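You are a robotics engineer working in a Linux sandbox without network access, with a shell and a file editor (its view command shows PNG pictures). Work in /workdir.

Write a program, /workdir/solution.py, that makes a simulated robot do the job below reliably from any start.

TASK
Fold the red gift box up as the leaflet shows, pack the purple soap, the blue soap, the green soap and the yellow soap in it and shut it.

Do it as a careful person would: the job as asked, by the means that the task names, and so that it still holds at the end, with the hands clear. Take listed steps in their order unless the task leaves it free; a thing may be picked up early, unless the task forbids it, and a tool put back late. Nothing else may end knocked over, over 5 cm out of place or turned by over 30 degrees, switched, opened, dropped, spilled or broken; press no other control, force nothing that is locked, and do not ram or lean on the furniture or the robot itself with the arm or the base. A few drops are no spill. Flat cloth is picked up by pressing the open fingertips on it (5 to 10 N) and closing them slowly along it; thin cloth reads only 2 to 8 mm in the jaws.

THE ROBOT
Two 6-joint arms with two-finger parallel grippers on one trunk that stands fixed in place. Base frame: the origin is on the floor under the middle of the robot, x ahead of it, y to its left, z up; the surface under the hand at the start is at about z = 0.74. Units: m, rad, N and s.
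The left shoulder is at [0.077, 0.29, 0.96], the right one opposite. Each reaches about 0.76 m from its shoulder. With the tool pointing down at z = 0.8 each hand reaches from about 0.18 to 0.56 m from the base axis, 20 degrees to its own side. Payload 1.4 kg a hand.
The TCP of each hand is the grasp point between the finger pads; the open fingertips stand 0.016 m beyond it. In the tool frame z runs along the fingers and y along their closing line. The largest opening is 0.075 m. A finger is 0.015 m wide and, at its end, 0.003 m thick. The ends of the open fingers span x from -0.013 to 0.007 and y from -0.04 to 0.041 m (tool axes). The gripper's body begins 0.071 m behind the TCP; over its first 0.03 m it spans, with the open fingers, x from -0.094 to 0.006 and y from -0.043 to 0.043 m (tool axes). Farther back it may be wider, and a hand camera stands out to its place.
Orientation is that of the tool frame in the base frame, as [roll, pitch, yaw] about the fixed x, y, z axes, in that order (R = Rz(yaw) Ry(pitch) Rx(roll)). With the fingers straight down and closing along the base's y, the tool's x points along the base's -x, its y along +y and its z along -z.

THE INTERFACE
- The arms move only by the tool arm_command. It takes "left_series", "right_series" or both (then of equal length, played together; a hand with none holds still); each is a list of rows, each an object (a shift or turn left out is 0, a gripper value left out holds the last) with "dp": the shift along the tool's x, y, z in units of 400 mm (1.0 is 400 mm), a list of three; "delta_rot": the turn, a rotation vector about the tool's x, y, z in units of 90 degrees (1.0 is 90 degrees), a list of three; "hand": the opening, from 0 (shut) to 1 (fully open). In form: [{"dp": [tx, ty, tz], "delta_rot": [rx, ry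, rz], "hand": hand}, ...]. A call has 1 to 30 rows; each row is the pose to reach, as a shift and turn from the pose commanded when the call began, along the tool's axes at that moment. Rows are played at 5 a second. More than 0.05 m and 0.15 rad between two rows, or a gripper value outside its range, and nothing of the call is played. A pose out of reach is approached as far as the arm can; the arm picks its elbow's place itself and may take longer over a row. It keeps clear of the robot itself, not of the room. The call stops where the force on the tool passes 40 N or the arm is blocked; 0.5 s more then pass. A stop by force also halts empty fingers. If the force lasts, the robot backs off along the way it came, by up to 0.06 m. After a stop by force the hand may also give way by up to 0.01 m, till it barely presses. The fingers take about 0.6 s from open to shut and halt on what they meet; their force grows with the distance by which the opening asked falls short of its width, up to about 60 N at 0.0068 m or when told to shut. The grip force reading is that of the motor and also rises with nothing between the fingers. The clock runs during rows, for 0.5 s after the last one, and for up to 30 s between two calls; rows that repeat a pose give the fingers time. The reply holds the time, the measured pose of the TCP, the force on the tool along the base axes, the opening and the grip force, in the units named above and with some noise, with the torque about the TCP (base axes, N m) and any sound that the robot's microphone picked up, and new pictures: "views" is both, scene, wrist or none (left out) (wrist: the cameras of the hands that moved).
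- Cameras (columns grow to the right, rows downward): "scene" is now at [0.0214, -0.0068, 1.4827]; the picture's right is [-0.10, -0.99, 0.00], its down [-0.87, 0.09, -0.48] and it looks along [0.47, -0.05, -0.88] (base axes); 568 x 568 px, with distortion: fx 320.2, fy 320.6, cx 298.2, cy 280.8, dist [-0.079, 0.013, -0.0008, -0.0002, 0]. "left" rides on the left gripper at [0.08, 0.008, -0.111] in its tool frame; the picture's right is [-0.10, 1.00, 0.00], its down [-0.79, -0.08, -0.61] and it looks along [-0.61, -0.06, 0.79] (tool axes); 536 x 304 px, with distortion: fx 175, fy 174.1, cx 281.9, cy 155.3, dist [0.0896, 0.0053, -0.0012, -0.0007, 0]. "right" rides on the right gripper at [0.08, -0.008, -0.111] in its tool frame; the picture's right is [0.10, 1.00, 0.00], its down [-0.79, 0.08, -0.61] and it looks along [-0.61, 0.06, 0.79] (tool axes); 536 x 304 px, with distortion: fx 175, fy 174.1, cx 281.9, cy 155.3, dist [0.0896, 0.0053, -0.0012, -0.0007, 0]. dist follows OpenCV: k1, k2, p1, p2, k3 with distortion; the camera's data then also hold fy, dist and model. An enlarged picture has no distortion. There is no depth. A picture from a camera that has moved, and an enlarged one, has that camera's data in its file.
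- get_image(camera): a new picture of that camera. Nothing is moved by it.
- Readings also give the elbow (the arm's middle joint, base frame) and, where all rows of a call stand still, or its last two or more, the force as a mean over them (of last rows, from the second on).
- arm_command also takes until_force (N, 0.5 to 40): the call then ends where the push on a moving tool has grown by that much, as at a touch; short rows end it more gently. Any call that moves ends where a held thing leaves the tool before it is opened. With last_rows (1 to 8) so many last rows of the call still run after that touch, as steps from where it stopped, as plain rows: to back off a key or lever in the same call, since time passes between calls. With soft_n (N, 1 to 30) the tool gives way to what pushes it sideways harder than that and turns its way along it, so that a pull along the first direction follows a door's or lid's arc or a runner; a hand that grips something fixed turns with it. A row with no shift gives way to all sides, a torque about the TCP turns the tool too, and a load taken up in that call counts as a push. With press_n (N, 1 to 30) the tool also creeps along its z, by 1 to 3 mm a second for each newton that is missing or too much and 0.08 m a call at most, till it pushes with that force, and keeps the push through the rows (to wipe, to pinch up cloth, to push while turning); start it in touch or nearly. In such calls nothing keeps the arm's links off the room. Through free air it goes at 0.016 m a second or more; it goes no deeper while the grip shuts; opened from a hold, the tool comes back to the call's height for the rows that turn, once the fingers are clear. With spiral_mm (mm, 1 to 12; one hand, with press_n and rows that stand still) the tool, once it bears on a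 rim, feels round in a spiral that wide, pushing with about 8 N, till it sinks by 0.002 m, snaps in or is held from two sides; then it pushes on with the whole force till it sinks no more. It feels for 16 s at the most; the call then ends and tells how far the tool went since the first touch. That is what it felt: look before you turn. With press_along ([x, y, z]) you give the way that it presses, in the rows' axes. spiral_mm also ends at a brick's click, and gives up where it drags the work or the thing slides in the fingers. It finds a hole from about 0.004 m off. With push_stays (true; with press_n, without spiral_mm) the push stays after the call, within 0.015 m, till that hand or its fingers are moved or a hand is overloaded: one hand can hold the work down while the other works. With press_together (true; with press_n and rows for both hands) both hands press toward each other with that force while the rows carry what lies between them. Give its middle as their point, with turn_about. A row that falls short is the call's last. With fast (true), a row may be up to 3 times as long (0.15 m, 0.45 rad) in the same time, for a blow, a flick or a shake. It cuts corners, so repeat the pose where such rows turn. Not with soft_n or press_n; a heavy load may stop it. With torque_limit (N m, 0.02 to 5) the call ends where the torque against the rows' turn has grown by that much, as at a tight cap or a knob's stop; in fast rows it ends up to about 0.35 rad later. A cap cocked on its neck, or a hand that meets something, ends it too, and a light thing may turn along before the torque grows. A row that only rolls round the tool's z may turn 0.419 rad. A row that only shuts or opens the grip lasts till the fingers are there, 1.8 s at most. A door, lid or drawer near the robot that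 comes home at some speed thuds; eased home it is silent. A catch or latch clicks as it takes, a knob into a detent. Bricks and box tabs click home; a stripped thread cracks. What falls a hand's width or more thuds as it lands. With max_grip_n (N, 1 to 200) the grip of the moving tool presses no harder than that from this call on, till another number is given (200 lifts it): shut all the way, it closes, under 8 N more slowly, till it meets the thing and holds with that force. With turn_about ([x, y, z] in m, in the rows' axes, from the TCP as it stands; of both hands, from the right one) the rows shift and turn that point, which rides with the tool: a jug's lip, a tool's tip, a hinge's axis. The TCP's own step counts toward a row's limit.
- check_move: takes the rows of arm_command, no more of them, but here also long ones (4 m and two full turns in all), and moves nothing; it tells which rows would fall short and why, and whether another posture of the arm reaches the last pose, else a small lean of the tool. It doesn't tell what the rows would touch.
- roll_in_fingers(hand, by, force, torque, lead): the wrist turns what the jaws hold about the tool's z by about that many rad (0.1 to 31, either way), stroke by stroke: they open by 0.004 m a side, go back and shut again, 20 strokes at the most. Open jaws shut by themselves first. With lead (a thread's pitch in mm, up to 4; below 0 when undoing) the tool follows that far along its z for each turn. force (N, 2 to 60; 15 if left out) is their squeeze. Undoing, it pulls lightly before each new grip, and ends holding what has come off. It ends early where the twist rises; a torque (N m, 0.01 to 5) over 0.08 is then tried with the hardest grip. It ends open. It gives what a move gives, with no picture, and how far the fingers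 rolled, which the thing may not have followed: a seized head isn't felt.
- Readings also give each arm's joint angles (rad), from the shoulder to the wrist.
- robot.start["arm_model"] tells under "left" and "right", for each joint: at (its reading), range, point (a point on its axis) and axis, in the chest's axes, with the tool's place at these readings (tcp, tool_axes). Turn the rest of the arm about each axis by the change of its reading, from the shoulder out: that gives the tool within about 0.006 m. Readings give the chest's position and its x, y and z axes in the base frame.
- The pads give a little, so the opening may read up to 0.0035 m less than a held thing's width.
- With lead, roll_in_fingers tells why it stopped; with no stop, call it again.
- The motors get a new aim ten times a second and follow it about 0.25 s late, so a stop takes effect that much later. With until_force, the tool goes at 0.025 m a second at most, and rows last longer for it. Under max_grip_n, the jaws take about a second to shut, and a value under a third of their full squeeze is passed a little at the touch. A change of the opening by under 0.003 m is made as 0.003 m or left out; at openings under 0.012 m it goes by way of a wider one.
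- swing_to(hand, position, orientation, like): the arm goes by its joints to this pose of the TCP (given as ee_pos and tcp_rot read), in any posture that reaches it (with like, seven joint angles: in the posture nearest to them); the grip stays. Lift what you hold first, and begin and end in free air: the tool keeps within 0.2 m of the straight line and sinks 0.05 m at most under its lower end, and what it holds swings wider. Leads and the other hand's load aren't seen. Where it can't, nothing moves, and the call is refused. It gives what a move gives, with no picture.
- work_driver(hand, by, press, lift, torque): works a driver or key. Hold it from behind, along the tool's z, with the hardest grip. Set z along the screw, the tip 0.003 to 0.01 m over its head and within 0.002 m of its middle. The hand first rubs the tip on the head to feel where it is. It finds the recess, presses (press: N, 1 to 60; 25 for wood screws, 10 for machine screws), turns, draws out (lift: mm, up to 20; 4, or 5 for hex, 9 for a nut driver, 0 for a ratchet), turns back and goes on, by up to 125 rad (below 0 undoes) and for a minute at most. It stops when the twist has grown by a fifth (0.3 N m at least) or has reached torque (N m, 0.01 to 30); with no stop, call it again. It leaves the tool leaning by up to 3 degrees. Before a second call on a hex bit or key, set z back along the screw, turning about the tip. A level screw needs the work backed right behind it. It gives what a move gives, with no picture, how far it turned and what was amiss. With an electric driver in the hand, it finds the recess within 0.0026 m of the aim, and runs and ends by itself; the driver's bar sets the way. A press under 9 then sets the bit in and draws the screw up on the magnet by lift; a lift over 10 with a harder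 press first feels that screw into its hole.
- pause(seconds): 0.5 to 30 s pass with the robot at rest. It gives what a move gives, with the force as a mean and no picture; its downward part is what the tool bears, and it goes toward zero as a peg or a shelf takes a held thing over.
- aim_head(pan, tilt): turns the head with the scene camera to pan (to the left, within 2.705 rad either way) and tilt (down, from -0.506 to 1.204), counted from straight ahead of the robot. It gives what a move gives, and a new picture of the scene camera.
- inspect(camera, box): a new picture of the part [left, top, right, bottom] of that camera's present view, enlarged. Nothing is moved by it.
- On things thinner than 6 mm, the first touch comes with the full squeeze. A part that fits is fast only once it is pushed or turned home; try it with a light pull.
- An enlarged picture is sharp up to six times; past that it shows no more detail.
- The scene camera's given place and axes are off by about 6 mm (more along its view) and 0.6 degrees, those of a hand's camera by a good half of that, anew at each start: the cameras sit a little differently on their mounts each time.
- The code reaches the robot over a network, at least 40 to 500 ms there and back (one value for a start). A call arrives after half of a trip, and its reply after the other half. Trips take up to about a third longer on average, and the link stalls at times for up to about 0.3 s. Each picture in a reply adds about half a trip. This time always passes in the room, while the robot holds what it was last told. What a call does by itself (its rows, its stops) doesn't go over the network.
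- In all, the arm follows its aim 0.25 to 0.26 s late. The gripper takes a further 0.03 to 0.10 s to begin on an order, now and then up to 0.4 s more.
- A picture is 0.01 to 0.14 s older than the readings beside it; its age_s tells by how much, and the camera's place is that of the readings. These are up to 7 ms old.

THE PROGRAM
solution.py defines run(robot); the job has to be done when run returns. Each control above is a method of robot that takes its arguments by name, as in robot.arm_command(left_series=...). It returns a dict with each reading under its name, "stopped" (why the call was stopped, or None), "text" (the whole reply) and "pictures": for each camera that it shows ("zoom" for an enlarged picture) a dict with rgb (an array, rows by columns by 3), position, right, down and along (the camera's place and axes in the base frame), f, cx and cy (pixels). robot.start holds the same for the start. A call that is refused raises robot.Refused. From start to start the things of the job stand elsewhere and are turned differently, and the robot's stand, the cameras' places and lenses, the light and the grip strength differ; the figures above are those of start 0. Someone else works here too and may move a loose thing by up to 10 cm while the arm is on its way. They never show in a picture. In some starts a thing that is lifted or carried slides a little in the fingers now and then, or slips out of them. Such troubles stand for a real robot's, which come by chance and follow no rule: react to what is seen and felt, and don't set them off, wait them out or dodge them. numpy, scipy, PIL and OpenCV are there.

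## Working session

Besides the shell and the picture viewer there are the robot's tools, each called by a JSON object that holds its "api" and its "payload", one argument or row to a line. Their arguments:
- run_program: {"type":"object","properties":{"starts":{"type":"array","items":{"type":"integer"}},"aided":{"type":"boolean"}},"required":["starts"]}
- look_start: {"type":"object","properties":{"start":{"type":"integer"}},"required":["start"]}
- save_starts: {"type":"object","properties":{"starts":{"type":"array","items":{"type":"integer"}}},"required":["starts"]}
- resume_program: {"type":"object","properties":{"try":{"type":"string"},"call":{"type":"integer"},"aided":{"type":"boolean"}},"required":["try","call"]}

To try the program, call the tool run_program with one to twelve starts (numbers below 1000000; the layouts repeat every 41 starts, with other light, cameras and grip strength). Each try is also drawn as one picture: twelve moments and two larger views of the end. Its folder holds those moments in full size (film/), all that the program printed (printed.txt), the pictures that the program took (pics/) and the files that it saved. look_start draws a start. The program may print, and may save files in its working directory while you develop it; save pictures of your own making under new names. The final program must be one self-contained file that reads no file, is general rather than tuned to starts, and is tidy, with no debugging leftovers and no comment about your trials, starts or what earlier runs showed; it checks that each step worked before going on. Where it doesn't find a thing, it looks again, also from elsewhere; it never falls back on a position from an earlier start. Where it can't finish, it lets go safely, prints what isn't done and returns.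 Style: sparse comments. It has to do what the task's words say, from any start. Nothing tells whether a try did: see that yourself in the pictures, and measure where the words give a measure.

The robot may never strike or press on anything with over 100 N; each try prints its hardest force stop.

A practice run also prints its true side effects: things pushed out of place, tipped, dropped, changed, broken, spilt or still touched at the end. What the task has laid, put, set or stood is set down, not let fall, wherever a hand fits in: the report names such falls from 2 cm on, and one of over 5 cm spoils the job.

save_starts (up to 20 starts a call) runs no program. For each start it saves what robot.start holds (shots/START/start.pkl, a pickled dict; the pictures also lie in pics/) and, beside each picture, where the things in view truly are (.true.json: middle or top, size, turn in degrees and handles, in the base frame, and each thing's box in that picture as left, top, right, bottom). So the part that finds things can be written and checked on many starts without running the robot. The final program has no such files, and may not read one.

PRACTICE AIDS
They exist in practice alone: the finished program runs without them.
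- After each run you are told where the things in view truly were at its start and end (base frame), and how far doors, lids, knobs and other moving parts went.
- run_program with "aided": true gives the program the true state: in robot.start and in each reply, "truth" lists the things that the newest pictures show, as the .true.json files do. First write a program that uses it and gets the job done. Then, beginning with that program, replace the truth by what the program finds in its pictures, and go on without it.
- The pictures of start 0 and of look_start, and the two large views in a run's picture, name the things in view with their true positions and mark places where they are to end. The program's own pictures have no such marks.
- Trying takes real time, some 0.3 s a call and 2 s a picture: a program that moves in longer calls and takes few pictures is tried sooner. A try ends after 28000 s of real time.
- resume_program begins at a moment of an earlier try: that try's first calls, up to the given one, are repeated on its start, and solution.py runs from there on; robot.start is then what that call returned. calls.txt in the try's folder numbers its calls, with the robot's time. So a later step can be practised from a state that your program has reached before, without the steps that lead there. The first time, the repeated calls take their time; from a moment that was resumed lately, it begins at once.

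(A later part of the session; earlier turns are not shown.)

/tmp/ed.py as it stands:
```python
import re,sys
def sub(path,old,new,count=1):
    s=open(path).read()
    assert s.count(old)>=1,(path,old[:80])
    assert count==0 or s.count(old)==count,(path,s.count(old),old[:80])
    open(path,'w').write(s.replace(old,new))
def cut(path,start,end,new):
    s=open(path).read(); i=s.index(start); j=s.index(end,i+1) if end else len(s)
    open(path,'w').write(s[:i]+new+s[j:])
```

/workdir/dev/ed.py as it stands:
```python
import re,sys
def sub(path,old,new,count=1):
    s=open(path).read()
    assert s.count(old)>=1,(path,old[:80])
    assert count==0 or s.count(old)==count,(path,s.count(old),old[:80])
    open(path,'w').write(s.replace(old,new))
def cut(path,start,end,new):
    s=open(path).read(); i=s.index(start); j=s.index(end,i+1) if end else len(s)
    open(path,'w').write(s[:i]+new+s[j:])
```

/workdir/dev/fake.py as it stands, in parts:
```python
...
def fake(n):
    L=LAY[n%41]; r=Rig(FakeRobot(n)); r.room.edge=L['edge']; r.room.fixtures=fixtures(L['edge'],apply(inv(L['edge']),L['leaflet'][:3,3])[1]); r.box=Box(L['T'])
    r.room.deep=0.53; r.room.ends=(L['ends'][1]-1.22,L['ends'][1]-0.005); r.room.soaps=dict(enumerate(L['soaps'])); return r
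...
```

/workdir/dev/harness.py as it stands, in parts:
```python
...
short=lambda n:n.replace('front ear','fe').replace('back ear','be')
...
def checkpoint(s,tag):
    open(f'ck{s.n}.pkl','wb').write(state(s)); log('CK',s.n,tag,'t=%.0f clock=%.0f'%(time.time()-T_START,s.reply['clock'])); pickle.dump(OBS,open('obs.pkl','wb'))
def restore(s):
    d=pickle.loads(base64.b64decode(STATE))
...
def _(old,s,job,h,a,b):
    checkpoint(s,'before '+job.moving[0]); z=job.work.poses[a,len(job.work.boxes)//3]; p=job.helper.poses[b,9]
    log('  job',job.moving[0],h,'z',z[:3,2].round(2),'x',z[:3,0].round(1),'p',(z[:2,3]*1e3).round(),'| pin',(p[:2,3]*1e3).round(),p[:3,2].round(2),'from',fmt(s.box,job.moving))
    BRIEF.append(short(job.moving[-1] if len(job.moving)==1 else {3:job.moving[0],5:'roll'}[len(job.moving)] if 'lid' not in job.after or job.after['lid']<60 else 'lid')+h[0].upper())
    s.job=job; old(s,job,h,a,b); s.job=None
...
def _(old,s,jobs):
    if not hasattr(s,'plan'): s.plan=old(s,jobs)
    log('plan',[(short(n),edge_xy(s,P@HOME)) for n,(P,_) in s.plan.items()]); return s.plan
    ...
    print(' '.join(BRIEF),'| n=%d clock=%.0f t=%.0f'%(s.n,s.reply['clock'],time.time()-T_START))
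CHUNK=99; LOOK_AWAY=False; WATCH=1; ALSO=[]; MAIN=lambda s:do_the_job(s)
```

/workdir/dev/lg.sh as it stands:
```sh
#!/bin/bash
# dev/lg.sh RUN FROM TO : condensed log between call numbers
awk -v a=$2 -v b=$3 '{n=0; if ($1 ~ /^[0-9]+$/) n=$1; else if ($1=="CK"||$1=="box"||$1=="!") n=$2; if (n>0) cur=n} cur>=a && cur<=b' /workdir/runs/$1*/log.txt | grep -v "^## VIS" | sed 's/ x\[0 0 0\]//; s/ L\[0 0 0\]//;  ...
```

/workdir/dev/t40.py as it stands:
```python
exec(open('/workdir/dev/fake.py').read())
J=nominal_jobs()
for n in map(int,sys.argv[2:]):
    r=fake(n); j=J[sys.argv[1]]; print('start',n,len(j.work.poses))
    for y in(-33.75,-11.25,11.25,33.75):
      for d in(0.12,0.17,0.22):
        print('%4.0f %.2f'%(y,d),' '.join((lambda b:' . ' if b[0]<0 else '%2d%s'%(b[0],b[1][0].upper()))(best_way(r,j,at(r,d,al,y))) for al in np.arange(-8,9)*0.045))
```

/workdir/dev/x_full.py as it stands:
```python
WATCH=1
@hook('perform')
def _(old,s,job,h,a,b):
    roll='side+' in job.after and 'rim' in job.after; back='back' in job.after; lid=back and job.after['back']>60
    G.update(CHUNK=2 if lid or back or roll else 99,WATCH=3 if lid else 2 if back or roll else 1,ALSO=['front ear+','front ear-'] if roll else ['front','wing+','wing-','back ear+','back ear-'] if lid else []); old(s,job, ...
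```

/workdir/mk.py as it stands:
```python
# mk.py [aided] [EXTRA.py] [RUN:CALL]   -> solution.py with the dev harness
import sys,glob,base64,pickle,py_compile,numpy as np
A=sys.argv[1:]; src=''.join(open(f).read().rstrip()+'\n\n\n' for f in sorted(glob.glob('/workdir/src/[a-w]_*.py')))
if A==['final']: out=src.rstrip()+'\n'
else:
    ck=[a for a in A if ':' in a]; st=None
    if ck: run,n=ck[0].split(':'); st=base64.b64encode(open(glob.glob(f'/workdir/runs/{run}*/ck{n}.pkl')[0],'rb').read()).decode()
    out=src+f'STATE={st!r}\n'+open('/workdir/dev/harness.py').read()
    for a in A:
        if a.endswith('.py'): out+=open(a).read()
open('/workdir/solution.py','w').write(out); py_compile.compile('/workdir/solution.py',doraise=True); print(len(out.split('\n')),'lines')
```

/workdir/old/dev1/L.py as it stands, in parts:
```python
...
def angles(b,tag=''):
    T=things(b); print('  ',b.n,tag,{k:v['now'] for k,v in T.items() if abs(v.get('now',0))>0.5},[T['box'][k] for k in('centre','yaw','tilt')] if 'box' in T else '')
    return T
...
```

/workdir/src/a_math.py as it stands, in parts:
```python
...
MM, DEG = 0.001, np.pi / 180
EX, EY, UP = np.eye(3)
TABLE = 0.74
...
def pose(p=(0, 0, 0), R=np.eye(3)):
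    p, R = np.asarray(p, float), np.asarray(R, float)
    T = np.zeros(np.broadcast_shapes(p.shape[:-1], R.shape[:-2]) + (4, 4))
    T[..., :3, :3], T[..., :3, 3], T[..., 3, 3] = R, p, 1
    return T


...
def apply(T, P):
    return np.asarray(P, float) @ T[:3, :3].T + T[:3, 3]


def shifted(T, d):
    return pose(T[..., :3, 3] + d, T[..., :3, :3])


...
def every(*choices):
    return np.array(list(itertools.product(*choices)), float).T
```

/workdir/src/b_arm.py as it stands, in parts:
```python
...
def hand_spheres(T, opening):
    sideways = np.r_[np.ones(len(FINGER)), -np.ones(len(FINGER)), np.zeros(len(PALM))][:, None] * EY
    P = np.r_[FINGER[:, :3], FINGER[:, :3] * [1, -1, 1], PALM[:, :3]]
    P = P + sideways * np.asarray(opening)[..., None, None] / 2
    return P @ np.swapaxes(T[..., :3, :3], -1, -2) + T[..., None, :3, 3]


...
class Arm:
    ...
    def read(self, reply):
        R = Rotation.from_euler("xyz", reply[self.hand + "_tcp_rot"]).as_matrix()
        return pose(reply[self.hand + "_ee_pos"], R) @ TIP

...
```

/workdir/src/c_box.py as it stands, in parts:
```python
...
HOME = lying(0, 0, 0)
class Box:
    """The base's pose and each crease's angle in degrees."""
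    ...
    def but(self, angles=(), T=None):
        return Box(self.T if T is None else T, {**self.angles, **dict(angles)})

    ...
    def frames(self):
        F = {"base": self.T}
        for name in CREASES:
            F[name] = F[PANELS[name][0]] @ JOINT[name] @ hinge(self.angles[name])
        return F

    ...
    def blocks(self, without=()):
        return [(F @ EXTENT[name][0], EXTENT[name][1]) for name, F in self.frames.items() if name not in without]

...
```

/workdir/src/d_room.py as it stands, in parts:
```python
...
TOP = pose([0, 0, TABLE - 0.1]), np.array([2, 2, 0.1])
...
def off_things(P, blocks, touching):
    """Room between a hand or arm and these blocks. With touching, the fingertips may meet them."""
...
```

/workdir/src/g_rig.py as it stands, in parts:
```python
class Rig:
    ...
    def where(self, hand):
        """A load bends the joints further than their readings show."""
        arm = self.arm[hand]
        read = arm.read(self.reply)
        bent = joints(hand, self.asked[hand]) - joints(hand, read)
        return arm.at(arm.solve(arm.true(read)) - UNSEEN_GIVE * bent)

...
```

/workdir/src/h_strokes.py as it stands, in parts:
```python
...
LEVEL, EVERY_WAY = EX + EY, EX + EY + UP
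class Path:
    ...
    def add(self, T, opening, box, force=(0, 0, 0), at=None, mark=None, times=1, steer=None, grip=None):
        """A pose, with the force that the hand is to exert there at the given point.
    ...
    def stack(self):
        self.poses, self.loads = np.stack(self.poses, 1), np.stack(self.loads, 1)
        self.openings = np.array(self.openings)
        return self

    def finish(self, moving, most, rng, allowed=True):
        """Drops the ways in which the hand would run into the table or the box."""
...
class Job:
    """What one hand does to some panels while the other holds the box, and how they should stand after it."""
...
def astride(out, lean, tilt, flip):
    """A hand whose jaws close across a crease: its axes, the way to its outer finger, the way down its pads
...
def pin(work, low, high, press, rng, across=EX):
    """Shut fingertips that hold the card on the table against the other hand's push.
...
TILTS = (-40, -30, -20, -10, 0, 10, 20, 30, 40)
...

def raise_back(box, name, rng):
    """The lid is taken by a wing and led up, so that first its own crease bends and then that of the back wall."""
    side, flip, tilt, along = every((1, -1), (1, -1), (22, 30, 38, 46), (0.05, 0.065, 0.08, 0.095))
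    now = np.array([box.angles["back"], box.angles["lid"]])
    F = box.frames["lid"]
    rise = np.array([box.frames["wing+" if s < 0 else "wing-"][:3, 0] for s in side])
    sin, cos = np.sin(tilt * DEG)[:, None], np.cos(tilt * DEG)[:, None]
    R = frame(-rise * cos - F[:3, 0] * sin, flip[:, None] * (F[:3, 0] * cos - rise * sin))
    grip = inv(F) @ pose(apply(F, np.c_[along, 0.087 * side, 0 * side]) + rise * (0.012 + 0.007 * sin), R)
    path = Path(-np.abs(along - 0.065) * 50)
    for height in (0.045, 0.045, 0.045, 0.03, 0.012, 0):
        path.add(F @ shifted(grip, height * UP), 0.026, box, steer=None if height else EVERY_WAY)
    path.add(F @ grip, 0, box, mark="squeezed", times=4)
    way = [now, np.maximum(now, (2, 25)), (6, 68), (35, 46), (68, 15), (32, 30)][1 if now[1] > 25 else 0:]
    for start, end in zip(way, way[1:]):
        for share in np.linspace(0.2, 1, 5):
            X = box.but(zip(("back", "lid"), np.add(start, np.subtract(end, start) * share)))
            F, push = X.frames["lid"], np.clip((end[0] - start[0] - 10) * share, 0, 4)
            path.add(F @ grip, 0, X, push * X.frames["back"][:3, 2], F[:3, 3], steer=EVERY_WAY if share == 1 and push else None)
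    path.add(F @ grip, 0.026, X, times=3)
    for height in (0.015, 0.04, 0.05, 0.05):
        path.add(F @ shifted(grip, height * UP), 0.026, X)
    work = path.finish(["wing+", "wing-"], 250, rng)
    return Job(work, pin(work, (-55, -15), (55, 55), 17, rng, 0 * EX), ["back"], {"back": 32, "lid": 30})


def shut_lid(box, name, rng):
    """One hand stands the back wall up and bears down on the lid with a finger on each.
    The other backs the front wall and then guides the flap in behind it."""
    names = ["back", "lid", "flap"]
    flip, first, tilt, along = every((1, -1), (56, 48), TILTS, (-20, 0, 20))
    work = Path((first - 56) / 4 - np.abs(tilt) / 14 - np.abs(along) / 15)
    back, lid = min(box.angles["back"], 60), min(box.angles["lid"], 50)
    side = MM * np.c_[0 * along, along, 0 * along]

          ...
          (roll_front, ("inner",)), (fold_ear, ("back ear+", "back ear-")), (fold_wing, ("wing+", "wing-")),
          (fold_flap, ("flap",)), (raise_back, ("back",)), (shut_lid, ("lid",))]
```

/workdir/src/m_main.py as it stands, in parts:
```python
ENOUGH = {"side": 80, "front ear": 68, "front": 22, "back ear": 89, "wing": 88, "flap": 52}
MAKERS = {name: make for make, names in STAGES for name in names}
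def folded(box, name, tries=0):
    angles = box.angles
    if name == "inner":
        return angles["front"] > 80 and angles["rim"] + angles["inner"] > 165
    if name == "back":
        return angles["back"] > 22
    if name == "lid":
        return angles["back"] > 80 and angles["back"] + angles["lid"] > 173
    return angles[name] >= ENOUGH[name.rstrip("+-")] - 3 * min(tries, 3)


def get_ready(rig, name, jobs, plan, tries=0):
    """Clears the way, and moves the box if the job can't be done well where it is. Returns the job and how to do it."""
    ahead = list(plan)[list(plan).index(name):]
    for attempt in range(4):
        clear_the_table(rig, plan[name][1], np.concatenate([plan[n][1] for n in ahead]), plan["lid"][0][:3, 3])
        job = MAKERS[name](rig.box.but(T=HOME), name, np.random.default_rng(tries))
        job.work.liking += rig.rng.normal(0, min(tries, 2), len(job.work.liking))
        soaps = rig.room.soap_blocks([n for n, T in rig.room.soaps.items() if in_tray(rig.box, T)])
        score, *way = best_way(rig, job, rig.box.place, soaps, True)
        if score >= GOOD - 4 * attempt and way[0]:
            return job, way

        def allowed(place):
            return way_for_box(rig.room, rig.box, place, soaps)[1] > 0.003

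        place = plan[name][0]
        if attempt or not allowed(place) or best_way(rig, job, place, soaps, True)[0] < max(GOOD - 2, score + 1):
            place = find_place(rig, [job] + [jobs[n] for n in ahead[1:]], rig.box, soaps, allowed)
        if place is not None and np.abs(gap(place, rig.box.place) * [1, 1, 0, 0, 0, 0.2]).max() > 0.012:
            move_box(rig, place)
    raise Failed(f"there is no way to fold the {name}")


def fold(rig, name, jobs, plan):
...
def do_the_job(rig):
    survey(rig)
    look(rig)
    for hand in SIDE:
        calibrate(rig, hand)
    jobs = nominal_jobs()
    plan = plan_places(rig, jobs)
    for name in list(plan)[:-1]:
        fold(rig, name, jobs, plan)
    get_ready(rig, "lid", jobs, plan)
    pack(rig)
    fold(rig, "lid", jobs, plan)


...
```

```bash
cd /workdir; export OMP_NUM_THREADS=1 OPENBLAS_NUM_THREADS=1; cp src/h_strokes.py old/h_strokes_winggrip.py; python - <<'E'
import sys; sys.path.insert(0,'dev')
from ed import *
cut('src/h_strokes.py','def raise_back(','def shut_lid(','''def raise_lid(box, name, rng):
    """The outer pad lifts the lid by its flap and swings it up."""
    flip, first, tilt, along = every((1, -1), (32, 24), TILTS, (-30, 0, 30))
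    path = Path((first - 32) / 4 - np.abs(tilt) / 14 - np.abs(along) / 30, -along * MM)
    back, lid = box.angles["back"], box.angles["lid"]
    start, steps = back + lid, []
    for gain in [g for g in (0, 4, 10, 18, 27, 36, 46, 57, 68, 79, 90, 100, 108) if g == 0 or start + g <= 112]:
        X = box.but({"back": back + 0.1 * gain, "lid": lid + 0.9 * gain})
        F, angle = X.frames["lid"], start + gain
        R, across, down, rise = astride(EY, first + np.interp(angle, [60, 110], [0, -6]), tilt, flip)
        edge = apply(F, MM * np.c_[164.5 + 0 * along, along, -1.5 + 0 * along])
        depth = max(np.interp(angle, [30, 68], [0, 0.025]), min(0.02, 0.2 * np.sin(start * DEG)))
        on_edge = (across @ F[:3, 0] > 0)[:, None]
        tip = edge + depth * np.where(on_edge, down, -F[:3, 0])
        force = 1.2 * min(1, gain / 14) * F[:3, 2] - np.interp(angle, [30, 60], [5, 0]) * F[:3, 0]
        steps.append((pose(tip - across * 0.036 + rise, R), 0.072, X, force, np.where(on_edge, edge, tip)))
        if gain == 0:
            slide = down
    T, opening, X, force, at = steps[0]
    for up in (0.06, 0.03, 0.012, 0.008, 0.005):
        path.add(shifted(T, 0.008 * EY - up * slide), opening, X, steer=EVERY_WAY if up == 0.005 else None)
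    feel = 4 * UP * (start < 5)
    path.add(shifted(T, 0.007 * EY), opening, X, -feel, at, "table" if feel.any() else None, 2)
    for share in (0.5, 1):
        path.add(T, opening, X, share * force - feel * (1 - share), at)
    for step in steps[1:]:
        path.add(*step)
    for T, opening, X, _, _ in [s for s in steps[::-1] if s[2].angles["back"] + s[2].angles["lid"] > 42]:
        path.add(T, opening, X)
    path.add(shifted(T, 0.025 * EY + 0.02 * UP), opening, X)
    path.add(shifted(T, 0.035 * EY + 0.06 * UP), opening, X, times=2)
    work = path.finish(["lid", "flap"], 250, rng)
    return Job(work, pin(work, (-50, -55), (50, 40), 14, rng, -EX), ["lid", "flap"], {"lid": 43, "back": 3})


def raise_back(box, name, rng):
    """Shut fingertips push at the foot of the raised lid, where they bend the back wall's crease and not the lid's."""
    flip, lean, tilt, along = every((1, -1), (56, 49), TILTS, (-40, -20, 0, 20, 40))
    path = Path((lean - 56) / 4 - np.abs(tilt) / 14 - np.abs(along) / 30, -along * MM)
    R, across, _, rise = astride(EY, lean, tilt, flip)
    start, steps = box.angles["back"], []
    for gain in [g for g in (0, 4, 9, 15, 22, 30, 39, 48, 55, 60) if g == 0 or start + g <= 63]:
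        X = box.but({"back": start + gain, "lid": 58})
        F = X.frames["lid"]
        at = apply(F, MM * np.c_[7 + 0 * along, along, -1.5 + 0 * along])
        push = np.interp(gain, [0, 12], [0.25, 1]) * np.interp(start + gain, [22, 40, 60], [7, 5, 3.5])
        steps.append((pose(at + across * 0.003 + rise, R), 0, X, push * (F[:3, 2] + 0.2 * F[:3, 0]), at))
    T, _, X, _, _ = steps[0]
    low = X.frames["lid"][2, 3] < TABLE + 0.006
    for out, up in ((0.07, 0.03), (0.07, 0.03), (0.045, 0.012), (0.025, 0.004)):
        path.add(shifted(T, out * EY + up * UP), 0, box, steer=EVERY_WAY if up == 0.004 else None)
    if low:
        path.add(shifted(T, 0.02 * EY - 0.001 * UP), 0, box, -4 * UP, mark="table", times=2)
    path.add(shifted(T, 0.018 * EY), 0, box)
    path.add(shifted(T, 0.008 * EY), 0, X)
    for step in steps:
        path.add(*step, "deepest" if step is steps[-1] else None, steer=EVERY_WAY if step is steps[-1] else None)
    for T, _, X, _, _ in [s for s in steps[::-1] if s[2].angles["back"] > 25] or steps:
        path.add(T, 0, X)
    for out, up in ((0.02, 0), (0.045, 0.01), (0.07, 0.03), (0.07, 0.03)):
        path.add(shifted(T, out * EY + up * UP), 0, X)
    work = path.finish(["lid", "back"], 250, rng)
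    return Job(work, pin(work, (-55, -35), (55, 30), 17, rng, -EX), ["back", "lid"], {"back": 27, "lid": 43})


''')
sub('src/h_strokes.py','(fold_flap, ("flap",)), (raise_back, ("back",)), (shut_lid, ("lid",))]','(fold_flap, ("flap",)), (raise_lid, ("lid",)), (raise_back, ("back",)), (shut_lid, ("shut",))]')
sub('src/m_main.py','''    if name == "back":
        return angles["back"] > 22
    if name == "lid":
''','''    if name == "shut":
''')
sub('src/m_main.py','"flap": 52}','"flap": 52, "lid": 35, "back": 21}')
sub('src/m_main.py','plan["lid"][0]','plan["shut"][0]')
sub('src/m_main.py','get_ready(rig, "lid", jobs','get_ready(rig, "shut", jobs')
sub('src/m_main.py','fold(rig, "lid", jobs','fold(rig, "shut", jobs')
E
python dev/t40.py back 1;  python dev/t40.py lid 1 | tail -6
```

```text
start 1 0
 -34 0.12  .   .   .   .   .   .   .   .   .   .   .   .   .   .   .   .   . 
 -34 0.17  .   .   .   .   .   .   .   .   .   .   .   .   .   .   .   .   . 
 -34 0.22  .   .   .   .   .   .   .   .   .   .   .   .   .   .   .   .   . 
 -11 0.12  .   .   .   .   .   .   .   .   .   .   .   .   .   .   .   .   . 
 -11 0.17  .   .   .   .   .   .   .   .   .   .   .   .   .   .   .   .   . 
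 -11 0.22  .   .   .   .   .   .   .   .   .   .   .   .   .   .   .   .   . 
  11 0.12  .   .   .   .   .   .   .   .   .   .   .   .   .   .   .   .   . 
  11 0.17  .   .   .   .   .   .   .   .   .   .   .   .   .   .   .   .   . 
  11 0.22  .   .   .   .   .   .   .   .   .   .   .   .   .   .   .   .   . 
  34 0.12  .   .   .   .   .   .   .   .   .   .   .   .   .   .   .   .   . 
  34 0.17  .   .   .   .   .   .   .   .   .   .   .   .   .   .   .   .   . 
  34 0.22  .   .   .   .   .   .   .   .   .   .   .   .   .   .   .   .   . 
  11 0.12  .   .   .   .   .   .   .   .   .   .   .  10R 12R 14R 14R 12R  . 
  11 0.17  .   .   .   .   .   .   .   .   .   .   .  11R 14R 13R 13R 12R  . 
  11 0.22  .   .   .   .   .   4R  5R  3R  .   .   .   .   .   .   .   .   . 
  34 0.12  .   .   .   .   .   .   .   .   .   .   .   .   .   .   .   .   9R
  34 0.17  .   .   .   .   .   .   .   .   .   .   .   .   .   .   .   .   . 
  34 0.22  .   .   .   .   .   .   .   .   .   .   .   .   .   .   .   .   . /workdir/src/h_strokes.py:130: RuntimeWarning: Mean of empty slice.
  for i, (box, push) in enumerate(zip(work.boxes, work.loads[..., :3].mean(0) * LEVEL)):
numpy/_core/_methods.py:136: RuntimeWarning: invalid value encountered in divide
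  ret = um.true_divide(
/workdir/src/h_strokes.py:130: RuntimeWarning: Mean of empty slice.
  for i, (box, push) in enumerate(zip(work.boxes, work.loads[..., :3].mean(0) * LEVEL)):
numpy/_core/_methods.py:136: RuntimeWarning: invalid value encountered in divide
  ret = um.true_divide(
```

```bash
cd /workdir; export OMP_NUM_THREADS=1 OPENBLAS_NUM_THREADS=1; cat > /tmp/a.py <<'E'
exec(open('/workdir/dev/fake.py').read())
B=Box(HOME).but({'side+':89,'side-':89,'front ear+':90,'front ear-':90,'front':89,'rim':85,'inner':94,'back ear+':95,'back ear-':95,'wing+':95,'wing-':95,'flap':62,'lid':43,'back':3})
old=Path.finish
def f(s,moving,*a):
    if 'back' in moving:
        P=np.stack(s.poses,1); k=np.argmax(s.liking)
        for i in range(len(s.boxes)):
            Q=hand_spheres(P[k,i],0); print(i,(P[k,i,:3,3]*1e3).round(),[ (n,round(1e3*float(off_things(Q,[b],True)))) for n,b in zip(['top']+list(s.boxes[i].frames),[TOP]+s.boxes[i].blocks()) if off_things(Q,[b],True)<0.003])
        raise SystemExit
    return old(s,moving,*a)
Path.finish=f
raise_back(B,'back',np.random.default_rng(0))
E
python /tmp/a.py
```

```text
0 [  0. 211. 777.] []
1 [  0. 211. 777.] []
2 [  0. 186. 759.] [('lid', -5), ('flap', 0), ('wing+', -2)]
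3 [  0. 166. 751.] [('lid', -14), ('wing+', -9)]
4 [  0. 161. 746.] [('lid', -14), ('wing+', -10)]
5 [  0. 161. 746.] [('lid', -14), ('wing+', -10)]
6 [  0. 159. 747.] [('lid', -17), ('flap', 3), ('wing+', -11)]
7 [  0. 149. 747.] []
8 [  0. 141. 747.] [('lid', -1), ('wing+', 2)]
9 [  0. 140. 751.] []
10 [  0. 139. 755.] []
11 [  0. 137. 760.] []
12 [  0. 134. 766.] []
13 [  0. 130. 772.] []
14 [  0. 124. 778.] []
15 [  0. 118. 783.] []
16 [  0. 112. 787.] []
17 [  0. 108. 789.] []
18 [  0. 108. 789.] []
19 [  0. 112. 787.] []
20 [  0. 118. 783.] []
21 [  0. 124. 778.] []
22 [  0. 130. 772.] []
23 [  0. 150. 772.] []
24 [  0. 175. 782.] []
25 [  0. 200. 802.] []
26 [  0. 200. 802.] []
```

```bash
cd /workdir; export OMP_NUM_THREADS=1 OPENBLAS_NUM_THREADS=1; python - <<'E'
import sys; sys.path.insert(0,'dev')
from ed import *
sub('src/h_strokes.py','''0, box, steer=EVERY_WAY if up == 0.004 else None)
    if low:
        path.add(shifted(T, 0.02 * EY - 0.001 * UP), 0, box, -4 * UP, mark="table", times=2)
    path.add(shifted(T, 0.018 * EY), 0, box)
''','''0, box if out > 0.05 else X, steer=EVERY_WAY if up == 0.004 else None)
    if X.frames["lid"][2, 3] < TABLE + 0.006:
        path.add(shifted(T, 0.02 * EY - 0.001 * UP), 0, X, -4 * UP, mark="table", times=2)
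    path.add(shifted(T, 0.018 * EY), 0, X)
''')
sub('src/h_strokes.py','''    low = X.frames["lid"][2, 3] < TABLE + 0.006
''','')
E
python dev/t40.py back 1 | tail -6;  python dev/t40.py back 26 | tail -12; python dev/t40.py shut 26 | tail -12
```

```text
  11 0.12  .   .   .   .   .   .   .   .   .   .   .  10R 13R 12R 12R 12R 12R
  11 0.17  .   .   .   .   .   .   .   .   .   .   .  10R 12R 12R 12R 10R  7R
  11 0.22  .   .   .   .   .   .   .   .   .   .   2R  5R  5R  5R  2R  3R  3R
  34 0.12  .   .   .   .   .   .   .   .   .   .   3R 12R 12R 12R 11R 11R 12R
  34 0.17  .   .   .   .   .   .   .   .   .   .   .   3R  3R  2R  2R  2R  2R
  34 0.22  .   .   .   .   .   .   .   .   .   .   .   .   .   .   .   .   . 
 -34 0.12  .   .   .   .   .   .   .   .   .   .   .   .   .   .   .   .   . 
 -34 0.17  0R  .   .   .   .   .   .   .   .   2R  2R  2R  2R  2R  2R  2R  . 
 -34 0.22  5R 11R  .   .   .   .   .   .   .   .   .   .  12R 12R 12R  .   . 
 -11 0.12  2R  2R  2R  3R  5R  4R  5R  4R  6R  9R 10R 11R 12R 12R 12R 11R  . 
 -11 0.17  4R  7R  9R 12R 13R 13R 13R 13R 12R 13R 12R 12R 12R 12R 12R  6R  . 
 -11 0.22  7R  8R 11R 13R 13R 13R 13R 13R 13R 13R 13R 12R 12R 12R 12R  .   . 
  11 0.12  .   .   0R  0R  1R  0R  3R  8R  7R  7R  8R 10R 12R 13R 12R  4R  . 
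  11 0.17  .   .   0R  1R  1R  3R  7R 10R 13R 13R 13R 13R 13R 12R 10R  2R  . 
  11 0.22  .   .   0R  0R  1R  5R  6R  6R  5R  5R  5R  5R  5R  5R  2R  .   . 
  34 0.12  .   .   .   1R  0R  .   .   .   .   1R  4R  4R  6R  8R  2R  0R  . 
  34 0.17  .   .   .   .   .   .   .   .   .   .   2R  3R  3R  2R  2R  .   . 
  34 0.22  .   .   .   .   .   .   .   .   .   .   .   .   .   .   .   .   . 
 -34 0.12  .   .   .   .   .   .   .   .   .   .   .   .   .   .   .   .   . 
 -34 0.17 11R  5R  6R  6R  5R  5R  5R  5R  5R 10R  9R  .   .   .   .   .   . 
 -34 0.22 12R 12R  .   .   .   .   .   .   .   .   .   .   .   .   .   .   . 
 -11 0.12 13R 14R 13R 13R 13R 13R 13R 13R 13R 13R 12R  9R  .   .   .   .   . 
 -11 0.17 14R 14R 14R 14R 14R 14R 14R 14R 14R 14R 14R  4R  .   .   .   .   . 
 -11 0.22 14R 14R 14R 14R 14R 14R 14R 14R 14R 14R 13R  .   .   .   .   .   . 
  11 0.12 13R 14R 14R 14R 14R 14R 14R 14R 14R 14R 14R 11R  2R  .   .   .   . 
  11 0.17 12R 13R 14R 14R 14R 14R 14R 14R 14R 14R 13R 12R  4R  .   .   .   . 
  11 0.22 12R 13R 13R 14R 14R 14R 14R 14R 14R 13R 12R 10R  .   .   .   .   . 
  34 0.12  5R  7R  8R  8R  8R 12R 12R 12R 12R 12R 12R 12R 10R  .   .   .   . 
  34 0.17 10R 12R 12R 12R 12R 12R 12R 12R 12R 12R 12R 12R  2R  .   .   .   . 
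  34 0.22  .   3R 10R  .   .   .   .   .   .   .   .   .   .   .   .   .   . 
```

```bash
cd /workdir; export OMP_NUM_THREADS=1 OPENBLAS_NUM_THREADS=1; python - <<'E'
import sys; sys.path.insert(0,'dev')
from ed import *
sub('dev/harness.py',"""    BRIEF.append(short(job.moving[-1] if len(job.moving)==1 else {3:job.moving[0],5:'roll'}[len(job.moving)] if 'lid' not in job.after or job.after['lid']<60 else 'lid')+h[0].upper())""",
"""    BRIEF.append(short('roll' if 'rim' in job.after and 'side+' in job.after else 'shut' if job.after.get('back',0)>60 else job.moving[0])+h[0].upper())""")
sub('dev/harness.py',"""    if not hasattr(s,'plan'): s.plan=old(s,jobs)""","""    if 'shut' not in getattr(s,'plan',()): s.plan=old(s,{n:j for n,j in jobs.items() if not folded(s.box,n)})""")
E
python mk.py dev/x_full.py 077_start1:563
```

```text
2501 lines
```

{"api": "resume_program", "payload": {
  "try": "077_start1",
  "call": 563,
  "aided": true
}}

```text
start 1: the program ran to its end; ended at 1142 s after 32 calls; force stops 0; side effects: none; picture: runs/078_start1/film.png
truly, at the start (base frame, m): red gift box middle [0.352, -0.116, 0.741], turned 126.0 degrees; soap middle [0.656, 0.167, 0.75], turned -65.0 degrees; red gift box inside top [0.35, -0.117, 0.743], turned 126.0 degrees; soap middle [0.594, -0.001, 0.75], turned 103.0 degrees; soap middle [0.475, 0.075, 0.75], turned 126.0 degrees; soap middle [0.55, 0.132, 0.75], turned 176.0 degrees; red gift box left side middle [0.42, -0.209, 0.741], turned to 0.0 degrees (shut 90.0, open 0.0); red gift box back wall middle [0.262, -0.181, 0.741], turned to -0.0 degrees (shut 90.0, open 0.0); red gift box left back ear middle [0.331, -0.274, 0.741], turned to 0.0 degrees (shut 90.0, open 0.0); gift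 box leaflet middle [0.478, -0.348, 0.875], turned -135.0 degrees; red gift box right front ear middle [0.374, 0.044, 0.741], turned to -0.0 degrees (shut 90.0, open 0.0); red gift box front wall middle [0.441, -0.05, 0.741], turned to -0.0 degrees (shut 90.0, open 0.0); red gift box left front ear middle [0.511, -0.143, 0.741], turned to -0.0 degrees (shut 90.0, open 0.0); red gift box right side middle [0.283, -0.023, 0.741], turned to 0.0 degrees (shut 90.0, open 0.0); red gift box right back ear middle [0.194, -0.088, 0.741], turned to 0.0 degrees (shut 90.0, open 0.0); red gift box wall top middle [0.463, -0.034, 0.741], turned to -0.0 degrees (shut 90.0, open 0.0)
truly, at the end (base frame, m): red gift box middle [0.489, 0.033, 0.742], turned 142.0 degrees; soap middle [0.656, 0.167, 0.75], turned -65.0 degrees; red gift box inside top [0.488, 0.031, 0.743], turned 142.0 degrees; soap middle [0.649, 0.069, 0.75], turned 178.0 degrees; soap middle [0.554, 0.265, 0.75], turned 180.0 degrees; soap middle [0.662, 0.263, 0.75], turned 179.0 degrees; red gift box lid flap middle [0.336, -0.166, 0.871], turned to 61.6 degrees (shut 90.0, open 0.0); gift box leaflet middle [0.478, -0.348, 0.875], turned -135.0 degrees; red gift box right front ear middle [0.49, 0.137, 0.766], turned to 89.6 degrees (shut 90.0, open 0.0); red gift box lid middle [0.37, -0.122, 0.797], turned to 42.5 degrees (shut 90.0, open 0.0); red gift box right side middle [0.416, 0.089, 0.766], turned to 89.1 degrees (shut 90.0, open 0.0); red gift box left lid wing middle [0.444, -0.166, 0.812], turned to 94.1 degrees (shut 90.0, open 0.0); red gift box right lid wing middle [0.308, -0.062, 0.812], turned to 93.7 degrees (shut 90.0, open 0.0); red gift box wall top middle [0.54, 0.099, 0.79], turned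 to 88.6 degrees (shut 90.0, open 0.0); red gift box front wall middle [0.542, 0.101, 0.766], turned to 89.4 degrees (shut 90.0, open 0.0); red gift box inner wall middle [0.537, 0.096, 0.766], turned to 90.6 degrees (shut 90.0, open 0.0)
truly, parts that move: red gift box left side turns from 90 (shut) to 0 (open) degrees: 0 at the start, 0 to 90.2 on the way, 89.1 at the end; red gift box back wall turns from 90 (shut) to 0 (open) degrees: -0 at the start, -0.2 to 0.2 on the way, -0 at the end; red gift box left back ear turns from 90 (shut) to 0 (open) degrees: 0 at the start, -33.1 to 172 on the way, 101.6 at the end; red gift box right front ear turns from 90 (shut) to 0 (open) degrees: -0 at the start, -0 to 100.1 on the way, 89.6 at the end; red gift box front wall turns from 90 (shut) to 0 (open) degrees: -0 at the start, -0 to 92.1 on the way, 89.4 at the end; red gift box left front ear turns from 90 (shut) to 0 (open) degrees: -0 at the start, -0 to 102.2 on the way, 89.6 at the end; red gift box right side turns from 90 (shut) to 0 (open) degrees: 0 at the start, 0 to 90.2 on the way, 89.1 at the end; red gift box right back ear turns from 90 (shut) to 0 (open) degrees: 0 at the start, -14.5 to 171 on the way, 90.8 at the end
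solution.py:1126: RuntimeWarning: Mean of empty slice.
  for i, (box, push) in enumerate(zip(work.boxes, work.loads[..., :3].mean(0) * LEVEL)):
  ret = um.true_divide(
lidR=43,0 FAILED there is no way to fold the back | n=595 clock=1140 t=515
```

```bash
cd /workdir; export OMP_NUM_THREADS=1 OPENBLAS_NUM_THREADS=1; python - <<'E'
import sys; sys.path.insert(0,'dev')
from ed import *
sub('src/h_strokes.py','''    for out, up in ((0.07, 0.03), (0.07, 0.03), (0.045, 0.012), (0.025, 0.004)):
        path.add(shifted(T, out * EY + up * UP), 0, box if out > 0.05 else X, steer=EVERY_WAY if up == 0.004 else None)
''','''    clear = np.interp(start + box.angles["lid"], [25, 35, 43, 60], [0.2, 0.14, 0.1, 0.06])
    path.add(shifted(T, clear * EY + 0.02 * UP), 0, box, times=2)
    path.add(shifted(T, 0.045 * EY + 0.01 * UP), 0, X)
    path.add(shifted(T, 0.025 * EY + 0.004 * UP), 0, X, steer=EVERY_WAY)
''')
sub('src/h_strokes.py','work.loads[..., :3].mean(0) * LEVEL)','work.loads[..., :3].sum(0) / max(1, len(work.loads)) * LEVEL)')
E
grep CK runs/078*/log.txt; python mk.py dev/x_full.py 078_start1:563
```

```text
CK 565 before lid t=445 clock=1087Traceback (most recent call last):
  File "/workdir/mk.py", line 7, in <module>
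    if ck: run,n=ck[0].split(':'); st=base64.b64encode(open(glob.glob(f'/workdir/runs/{run}*/ck{n}.pkl')[0],'rb').read()).decode()
                                                            ~~~~~~~~~~~~~~~~~~~~~~~~~~~~~~~~~~~~~~~~~~~~^^^
IndexError: list index out of range
```

{"api": "resume_program", "payload": {
  "try": "077_start1",
  "call": 563,
  "aided": true
}}

```text
start 1: the program ran to its end; ended at 1143 s after 32 calls; force stops 0; side effects: none; picture: runs/079_start1/film.png
truly, at the start (base frame, m): red gift box middle [0.352, -0.116, 0.741], turned 126.0 degrees; soap middle [0.656, 0.167, 0.75], turned -65.0 degrees; red gift box inside top [0.35, -0.117, 0.743], turned 126.0 degrees; soap middle [0.594, -0.001, 0.75], turned 103.0 degrees; soap middle [0.475, 0.075, 0.75], turned 126.0 degrees; soap middle [0.55, 0.132, 0.75], turned 176.0 degrees; red gift box left side middle [0.42, -0.209, 0.741], turned to 0.0 degrees (shut 90.0, open 0.0); red gift box back wall middle [0.262, -0.181, 0.741], turned to -0.0 degrees (shut 90.0, open 0.0); red gift box left back ear middle [0.331, -0.274, 0.741], turned to 0.0 degrees (shut 90.0, open 0.0); gift box leaflet middle [0.478, -0.348, 0.875], turned -135.0 degrees; red gift box right front ear middle [0.374, 0.044, 0.741], turned to -0.0 degrees (shut 90.0, open 0.0); red gift box front wall middle [0.441, -0.05, 0.741], turned to -0.0 degrees (shut 90.0, open 0.0); red gift box left front ear middle [0.511, -0.143, 0.741], turned to -0.0 degrees (shut 90.0, open 0.0); red gift box right side middle [0.283, -0.023, 0.741], turned to 0.0 degrees (shut 90.0, open 0.0); red gift box right back ear middle [0.194, -0.088, 0.741], turned to 0.0 degrees (shut 90.0, open 0.0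); red gift box wall top middle [0.463, -0.034, 0.741], turned to -0.0 degrees (shut 90.0, open 0.0)
truly, at the end (base frame, m): red gift box middle [0.487, 0.03, 0.742], turned 142.0 degrees; soap middle [0.656, 0.167, 0.75], turned -65.0 degrees; red gift box inside top [0.486, 0.029, 0.743], turned 142.0 degrees; soap middle [0.648, 0.068, 0.75], turned 179.0 degrees; soap middle [0.554, 0.265, 0.75], turned 180.0 degrees; soap middle [0.662, 0.263, 0.75], turned 179.0 degrees; red gift box lid flap middle [0.335, -0.168, 0.871], turned to 61.4 degrees (shut 90.0, open 0.0); gift box leaflet middle [0.478, -0.348, 0.875], turned -135.0 degrees; red gift box lid middle [0.369, -0.124, 0.797], turned to 42.6 degrees (shut 90.0, open 0.0); red gift box left lid wing middle [0.443, -0.168, 0.813], turned to 94.1 degrees (shut 90.0, open 0.0); red gift box right side middle [0.415, 0.087, 0.766], turned to 89.1 degrees (shut 90.0, open 0.0); red gift box right lid wing middle [0.307, -0.063, 0.813], turned to 93.7 degrees (shut 90.0, open 0.0); red gift box wall top middle [0.538, 0.097, 0.79], turned to 88.6 degrees (shut 90.0, open 0.0); red gift box front wall middle [0.54, 0.099, 0.766], turned to 89.4 degrees (shut 90.0, open 0.0); red gift box inner wall middle [0.536, 0.094, 0.766], turned to 90.6 degrees (shut 90.0, open 0.0); red gift box right back ear middle [0.386, 0.004, 0.766], turned to 90.9 degrees (shut 90.0, open 0.0)
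truly, parts that move: red gift box left side turns from 90 (shut) to 0 (open) degrees: 0 at the start, 0 to 89.1 on the way, 89.1 at the end; red gift box back wall turns from 90 (shut) to 0 (open) degrees: -0 at the start, -0.1 to -0 on the way, -0 at the end; red gift box left back ear turns from 90 (shut) to 0 (open) degrees: 0 at the start, 0 to 101.9 on the way, 101.7 at the end; red gift box right front ear turns from 90 (shut) to 0 (open) degrees: -0 at the start, -0 to 89.6 on the way, 89.6 at the end; red gift box front wall turns from 90 (shut) to 0 (open) degrees: -0 at the start, -0 to 89.4 on the way, 89.4 at the end; red gift box left front ear turns from 90 (shut) to 0 (open) degrees: -0 at the start, -0 to -0 on the way, -0 at the end; red gift box right side turns from 90 (shut) to 0 (open) degrees: 0 at the start, 0 to 89.1 on the way, 89.1 at the end; red gift box right back ear turns from 90 (shut) to 0 (open) degrees: 0 at the start, 0 to 91.1 on the way, 90.9 at the end
solution.py:1126: RuntimeWarning: Mean of empty slice.
  for i, (box, push) in enumerate(zip(work.boxes, work.loads[..., :3].mean(0) * LEVEL)):
  ret = um.true_divide(
lidR=43,0 FAILED there is no way to fold the back | n=595 clock=1141 t=81
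```

```bash
cd /workdir; export OMP_NUM_THREADS=1 OPENBLAS_NUM_THREADS=1; python - <<'E'
import sys; sys.path.insert(0,'dev')
from ed import *
sub('dev/harness.py',"""    pickle.dump(OBS,open('obs.pkl','wb'))
    if LOOK""","""    if s.box: checkpoint(s,'end')
    if LOOK""")
sub('dev/harness.py',"LOOK_AWAY=False","LOOK_AWAY=True")
E
python mk.py dev/x_full.py 077_start1:563
```

```text
2503 lines
```

{"api": "resume_program", "payload": {
  "try": "077_start1",
  "call": 563,
  "aided": true
}}

```text
start 1: the program ran to its end; ended at 1982 s after 463 calls; force stops 0; side effects: none; picture: runs/080_start1/film.png
truly, at the start (base frame, m): red gift box middle [0.352, -0.116, 0.741], turned 126.0 degrees; soap middle [0.656, 0.167, 0.75], turned -65.0 degrees; red gift box inside top [0.35, -0.117, 0.743], turned 126.0 degrees; soap middle [0.594, -0.001, 0.75], turned 103.0 degrees; soap middle [0.475, 0.075, 0.75], turned 126.0 degrees; soap middle [0.55, 0.132, 0.75], turned 176.0 degrees; red gift box left side middle [0.42, -0.209, 0.741], turned to 0.0 degrees (shut 90.0, open 0.0); red gift box back wall middle [0.262, -0.181, 0.741], turned to -0.0 degrees (shut 90.0, open 0.0); red gift box left back ear middle [0.331, -0.274, 0.741], turned to 0.0 degrees (shut 90.0, open 0.0); gift box leaflet middle [0.478, -0.348, 0.875], turned -135.0 degrees; red gift box right front ear middle [0.374, 0.044, 0.741], turned to -0.0 degrees (shut 90.0, open 0.0); red gift box front wall middle [0.441, -0.05, 0.741], turned to -0.0 degrees (shut 90.0, open 0.0); red gift box left front ear middle [0.511, -0.143, 0.741], turned to -0.0 degrees (shut 90.0, open 0.0); red gift box right side middle [0.283, -0.023, 0.741], turned to 0.0 degrees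 (shut 90.0, open 0.0); red gift box right back ear middle [0.194, -0.088, 0.741], turned to 0.0 degrees (shut 90.0, open 0.0); red gift box wall top middle [0.463, -0.034, 0.741], turned to -0.0 degrees (shut 90.0, open 0.0)
truly, at the end (base frame, m): red gift box middle [0.503, 0.035, 0.741], turned 141.0 degrees; soap middle [0.447, 0.03, 0.753], turned -40.0 degrees; red gift box inside top [0.502, 0.034, 0.743], turned 141.0 degrees; soap middle [0.546, 0.161, 0.762], turned 180.0 degrees; soap middle [0.508, -0.023, 0.753], turned 141.0 degrees; soap middle [0.491, 0.081, 0.753], turned 141.0 degrees; gift box leaflet middle [0.478, -0.348, 0.875], turned -135.0 degrees; red gift box lid flap middle [0.37, -0.128, 0.909], turned to 61.2 degrees (shut 90.0, open 0.0); red gift box left lid wing middle [0.466, -0.145, 0.836], turned to 94.0 degrees (shut 90.0, open 0.0); red gift box lid middle [0.391, -0.101, 0.823], turned to 42.7 degrees (shut 90.0, open 0.0); red gift box right front ear middle [0.507, 0.139, 0.766], turned to 89.6 degrees (shut 90.0, open 0.0); red gift box right lid wing middle [0.334, -0.036, 0.836], turned to 93.7 degrees (shut 90.0, open 0.0); red gift box right side middle [0.432, 0.093, 0.766], turned to 89.1 degrees (shut 90.0, open 0.0); red gift box wall top middle [0.556, 0.1, 0.79], turned to 85.9 degrees (shut 90.0, open 0.0); red gift box front wall middle [0.558, 0.102, 0.766], turned to 89.4 degrees (shut 90.0, open 0.0); red gift box inner wall middle [0.553, 0.097, 0.766], turned to 93.2 degrees (shut 90.0, open 0.0)
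truly, parts that move: red gift box left side turns from 90 (shut) to 0 (open) degrees: 0 at the start, 0 to 89.1 on the way, 89.1 at the end; red gift box back wall turns from 90 (shut) to 0 (open) degrees: -0 at the start, -0.1 to 40.9 on the way, 15.1 at the end; red gift box left back ear turns from 90 (shut) to 0 (open) degrees: 0 at the start, 0 to 114.9 on the way, 100.8 at the end; red gift box right front ear turns from 90 (shut) to 0 (open) degrees: -0 at the start, -0 to 89.6 on the way, 89.6 at the end; red gift box front wall turns from 90 (shut) to 0 (open) degrees: -0 at the start, -0 to 89.4 on the way, 89.4 at the end; red gift box left front ear turns from 90 (shut) to 0 (open) degrees: -0 at the start, -0 to -0 on the way, -0 at the end; red gift box right side turns from 90 (shut) to 0 (open) degrees: 0 at the start, 0 to 89.2 on the way, 89.1 at the end; red gift box right back ear turns from 90 (shut) to 0 (open) degrees: 0 at the start, 0 to 115.5 on the way, 91.2 at the end
lidR=41,1 tow backR=17,35 VIS[back17/8] backR=8,45 backR=16,44 soapgone PKL(193) PKL(4) PKL(2) PKL(8) draw(3) draw(23) draw(27) PKL(111) PKL(114) PKL(118) soapgone PKL(120) soapgone PKL(118) soapgone PKL(119) soapgone PKL(118) soapgone PKL(119) soapgone PKL(120) soapgone PKL(127) PKL(121) soapgone PKL(104) draw(30) PKL(164) draw(53) draw(62) draw(166) PKL(146) PKL(121) soapgone PKL(121) PKL(128) PKL(131) PKL(132) FAILED the soaps are not all in the box | n=1025 clock=1975 t=783
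```

```bash
cd /workdir; grep "CK" runs/080*/log.txt | head -12 | cut -c1-40 | tr '\n' ';'; echo; dev/lg.sh 080 605 640 150 | grep -v "^box" | head -30; dev/lg.sh 080 605 720 400 | grep "^box" | grep -o "^box [0-9]* [-0-9,]*\|back [0-9/]*\|lid [0-9/]*" | tr '\n' ' '
```

```text
CK 565 before lid t=9 clock=1087;CK 595 tow_box t=57 clock=1140;CK 600 before back t=70 clock=1156;CK 628 before back t=115 clock=1199;CK 653 before back t=153 clock=1238;CK 679 carry t=191 clock=1275;CK 684 carry t=199 clock=1286;CK 693 carry t=216 clock=1309;CK 702 carry t=234 clock=1331;CK 754 carry t=345 clock=1456;CK 763 carry t=360 clock=1470;CK 772 carry t=375 clock=1487;
605 3 0,58 w0 e[0 2 0] F[0 1 3] | e[1 -2 1] F[-3 -2 8]
606 5 table 0,58 w0 e[-1 5 -5] L[0 0 -4] F[-1 6 6] | e[1 -1 0] F[-3 -2 10]
607 7 0,58 w0 e[-1 0 0] F[0 2 2] | e[0 -1 1] F[-3 -2 20]
609 9 4,58 true 5,56 d [ 2. -3.] w0 e[-1 -3 2] L[0 -3 2] F[0 5 1] | e[0 -1 1] F[0 0 23]
611 11 15,58 true 23,59 d [ 1. -4.] w0 e[-3 -8 8] L[0 -6 3] F[-2 3 -5] | e[0 -1 1] F[-2 -2 23]
613 13 30,58 true 23,84 d [ 2. -5.] w0 e[-3 -7 7] L[0 -6 1] F[-1 4 -1] | e[0 -2 1] F[-2 -1 22] t2
615 15 48,58 true 24,86 d [ 1. -6.] w0 e[1 0 0] L[0 -4 0] F[1 10 1] | e[0 -2 1] F[2 -1 22] t2
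617 17 deepest 60,58 true 25,86 d [ 0. -9.] w0 e[5 5 -4] L[0 -3 -1] F[-1 10 2] | e[0 -4 1] F[-1 -3 21] t2
619 17 deepest 60,58 true 26,86 d [ 0. -11.] w0 e[3 1 -1] L[0 -3 -1] x[0 -2 0] F[0 11 3] | e[1 -5 0] F[-3 -5 20] t2
620 19 55,58 w0 e[2 2 -2] F[0 2 1] | e[0 -5 1] F[-1 -3 21] t2
621 21 39,58 w0 e[1 1 -2] F[-1 1 2] | e[0 -5 1] F[-1 -2 22] t2
622 23 30,58 w0 e[-2 -1 0] F[0 -1 1] | e[0 -5 1] F[0 -3 22] t2
623 25 30,58 w0 e[-3 -1 -1] F[1 -1 -2] | e[0 -2 1] F[6 3 1] t2
624 26 30,58 w0 e[-3 -1 -1] F[0 -1 0] | e[0 -2 0] F[-1 -1 -3] t2
CK 628 before back
job back right z [-0.17 -0.82 -0.55] x [ 1. -0.1 -0.1] p [-20. 137.] | pin [ 20. -33.] [-0.27 0.21 -0.94] from 17,35
632 2 17,58 w0 e[-1 2 -1] F[0 0 2] | e[1 -5 -2] F[0 0 1] t-2
633 3 17,58 w0 e[-2 0 1] F[0 1 3] | e[0 -5 1] F[-4 -1 10] t-2
634 5 17,58 w0 e[-1 0 0] F[0 1 0] | e[0 -5 2] F[1 0 22]
636 7 21,58 true 21,63 d [ 1. -6.] w0 e[-2 -4 5] L[0 -3 1] F[0 3 -5] | e[2 -4 0] F[0 0 25]
638 9 32,58 true 22,86 d [ 1. -6.] w0 e[-3 -12 18] L[0 -6 1] F[-1 3 2] | e[2 -4 0] F[0 0 24]
640 11 47,58 true 24,87 d [ 0. -6.] w0 e[0 -3 4] L[0 -5 0] F[1 8 -2] | e[2 -4 -1] F[1 -1 23]
box 627 174,376,3 back 17/8 lid 35/44 box 652 174,384,4 back 8 lid 45/44 box 677 173,390,7 back 16 lid 44/45 box 679 173,390,7 back 15 lid 45/45 box 684 173,390,7 back 14 lid 46/45 box 693 173,390,7 back 14/16 lid 47/45 box 702 173,390,7 back 14 lid 46/45 box 713 173,390,7 back 14/16 lid 47/45 
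```

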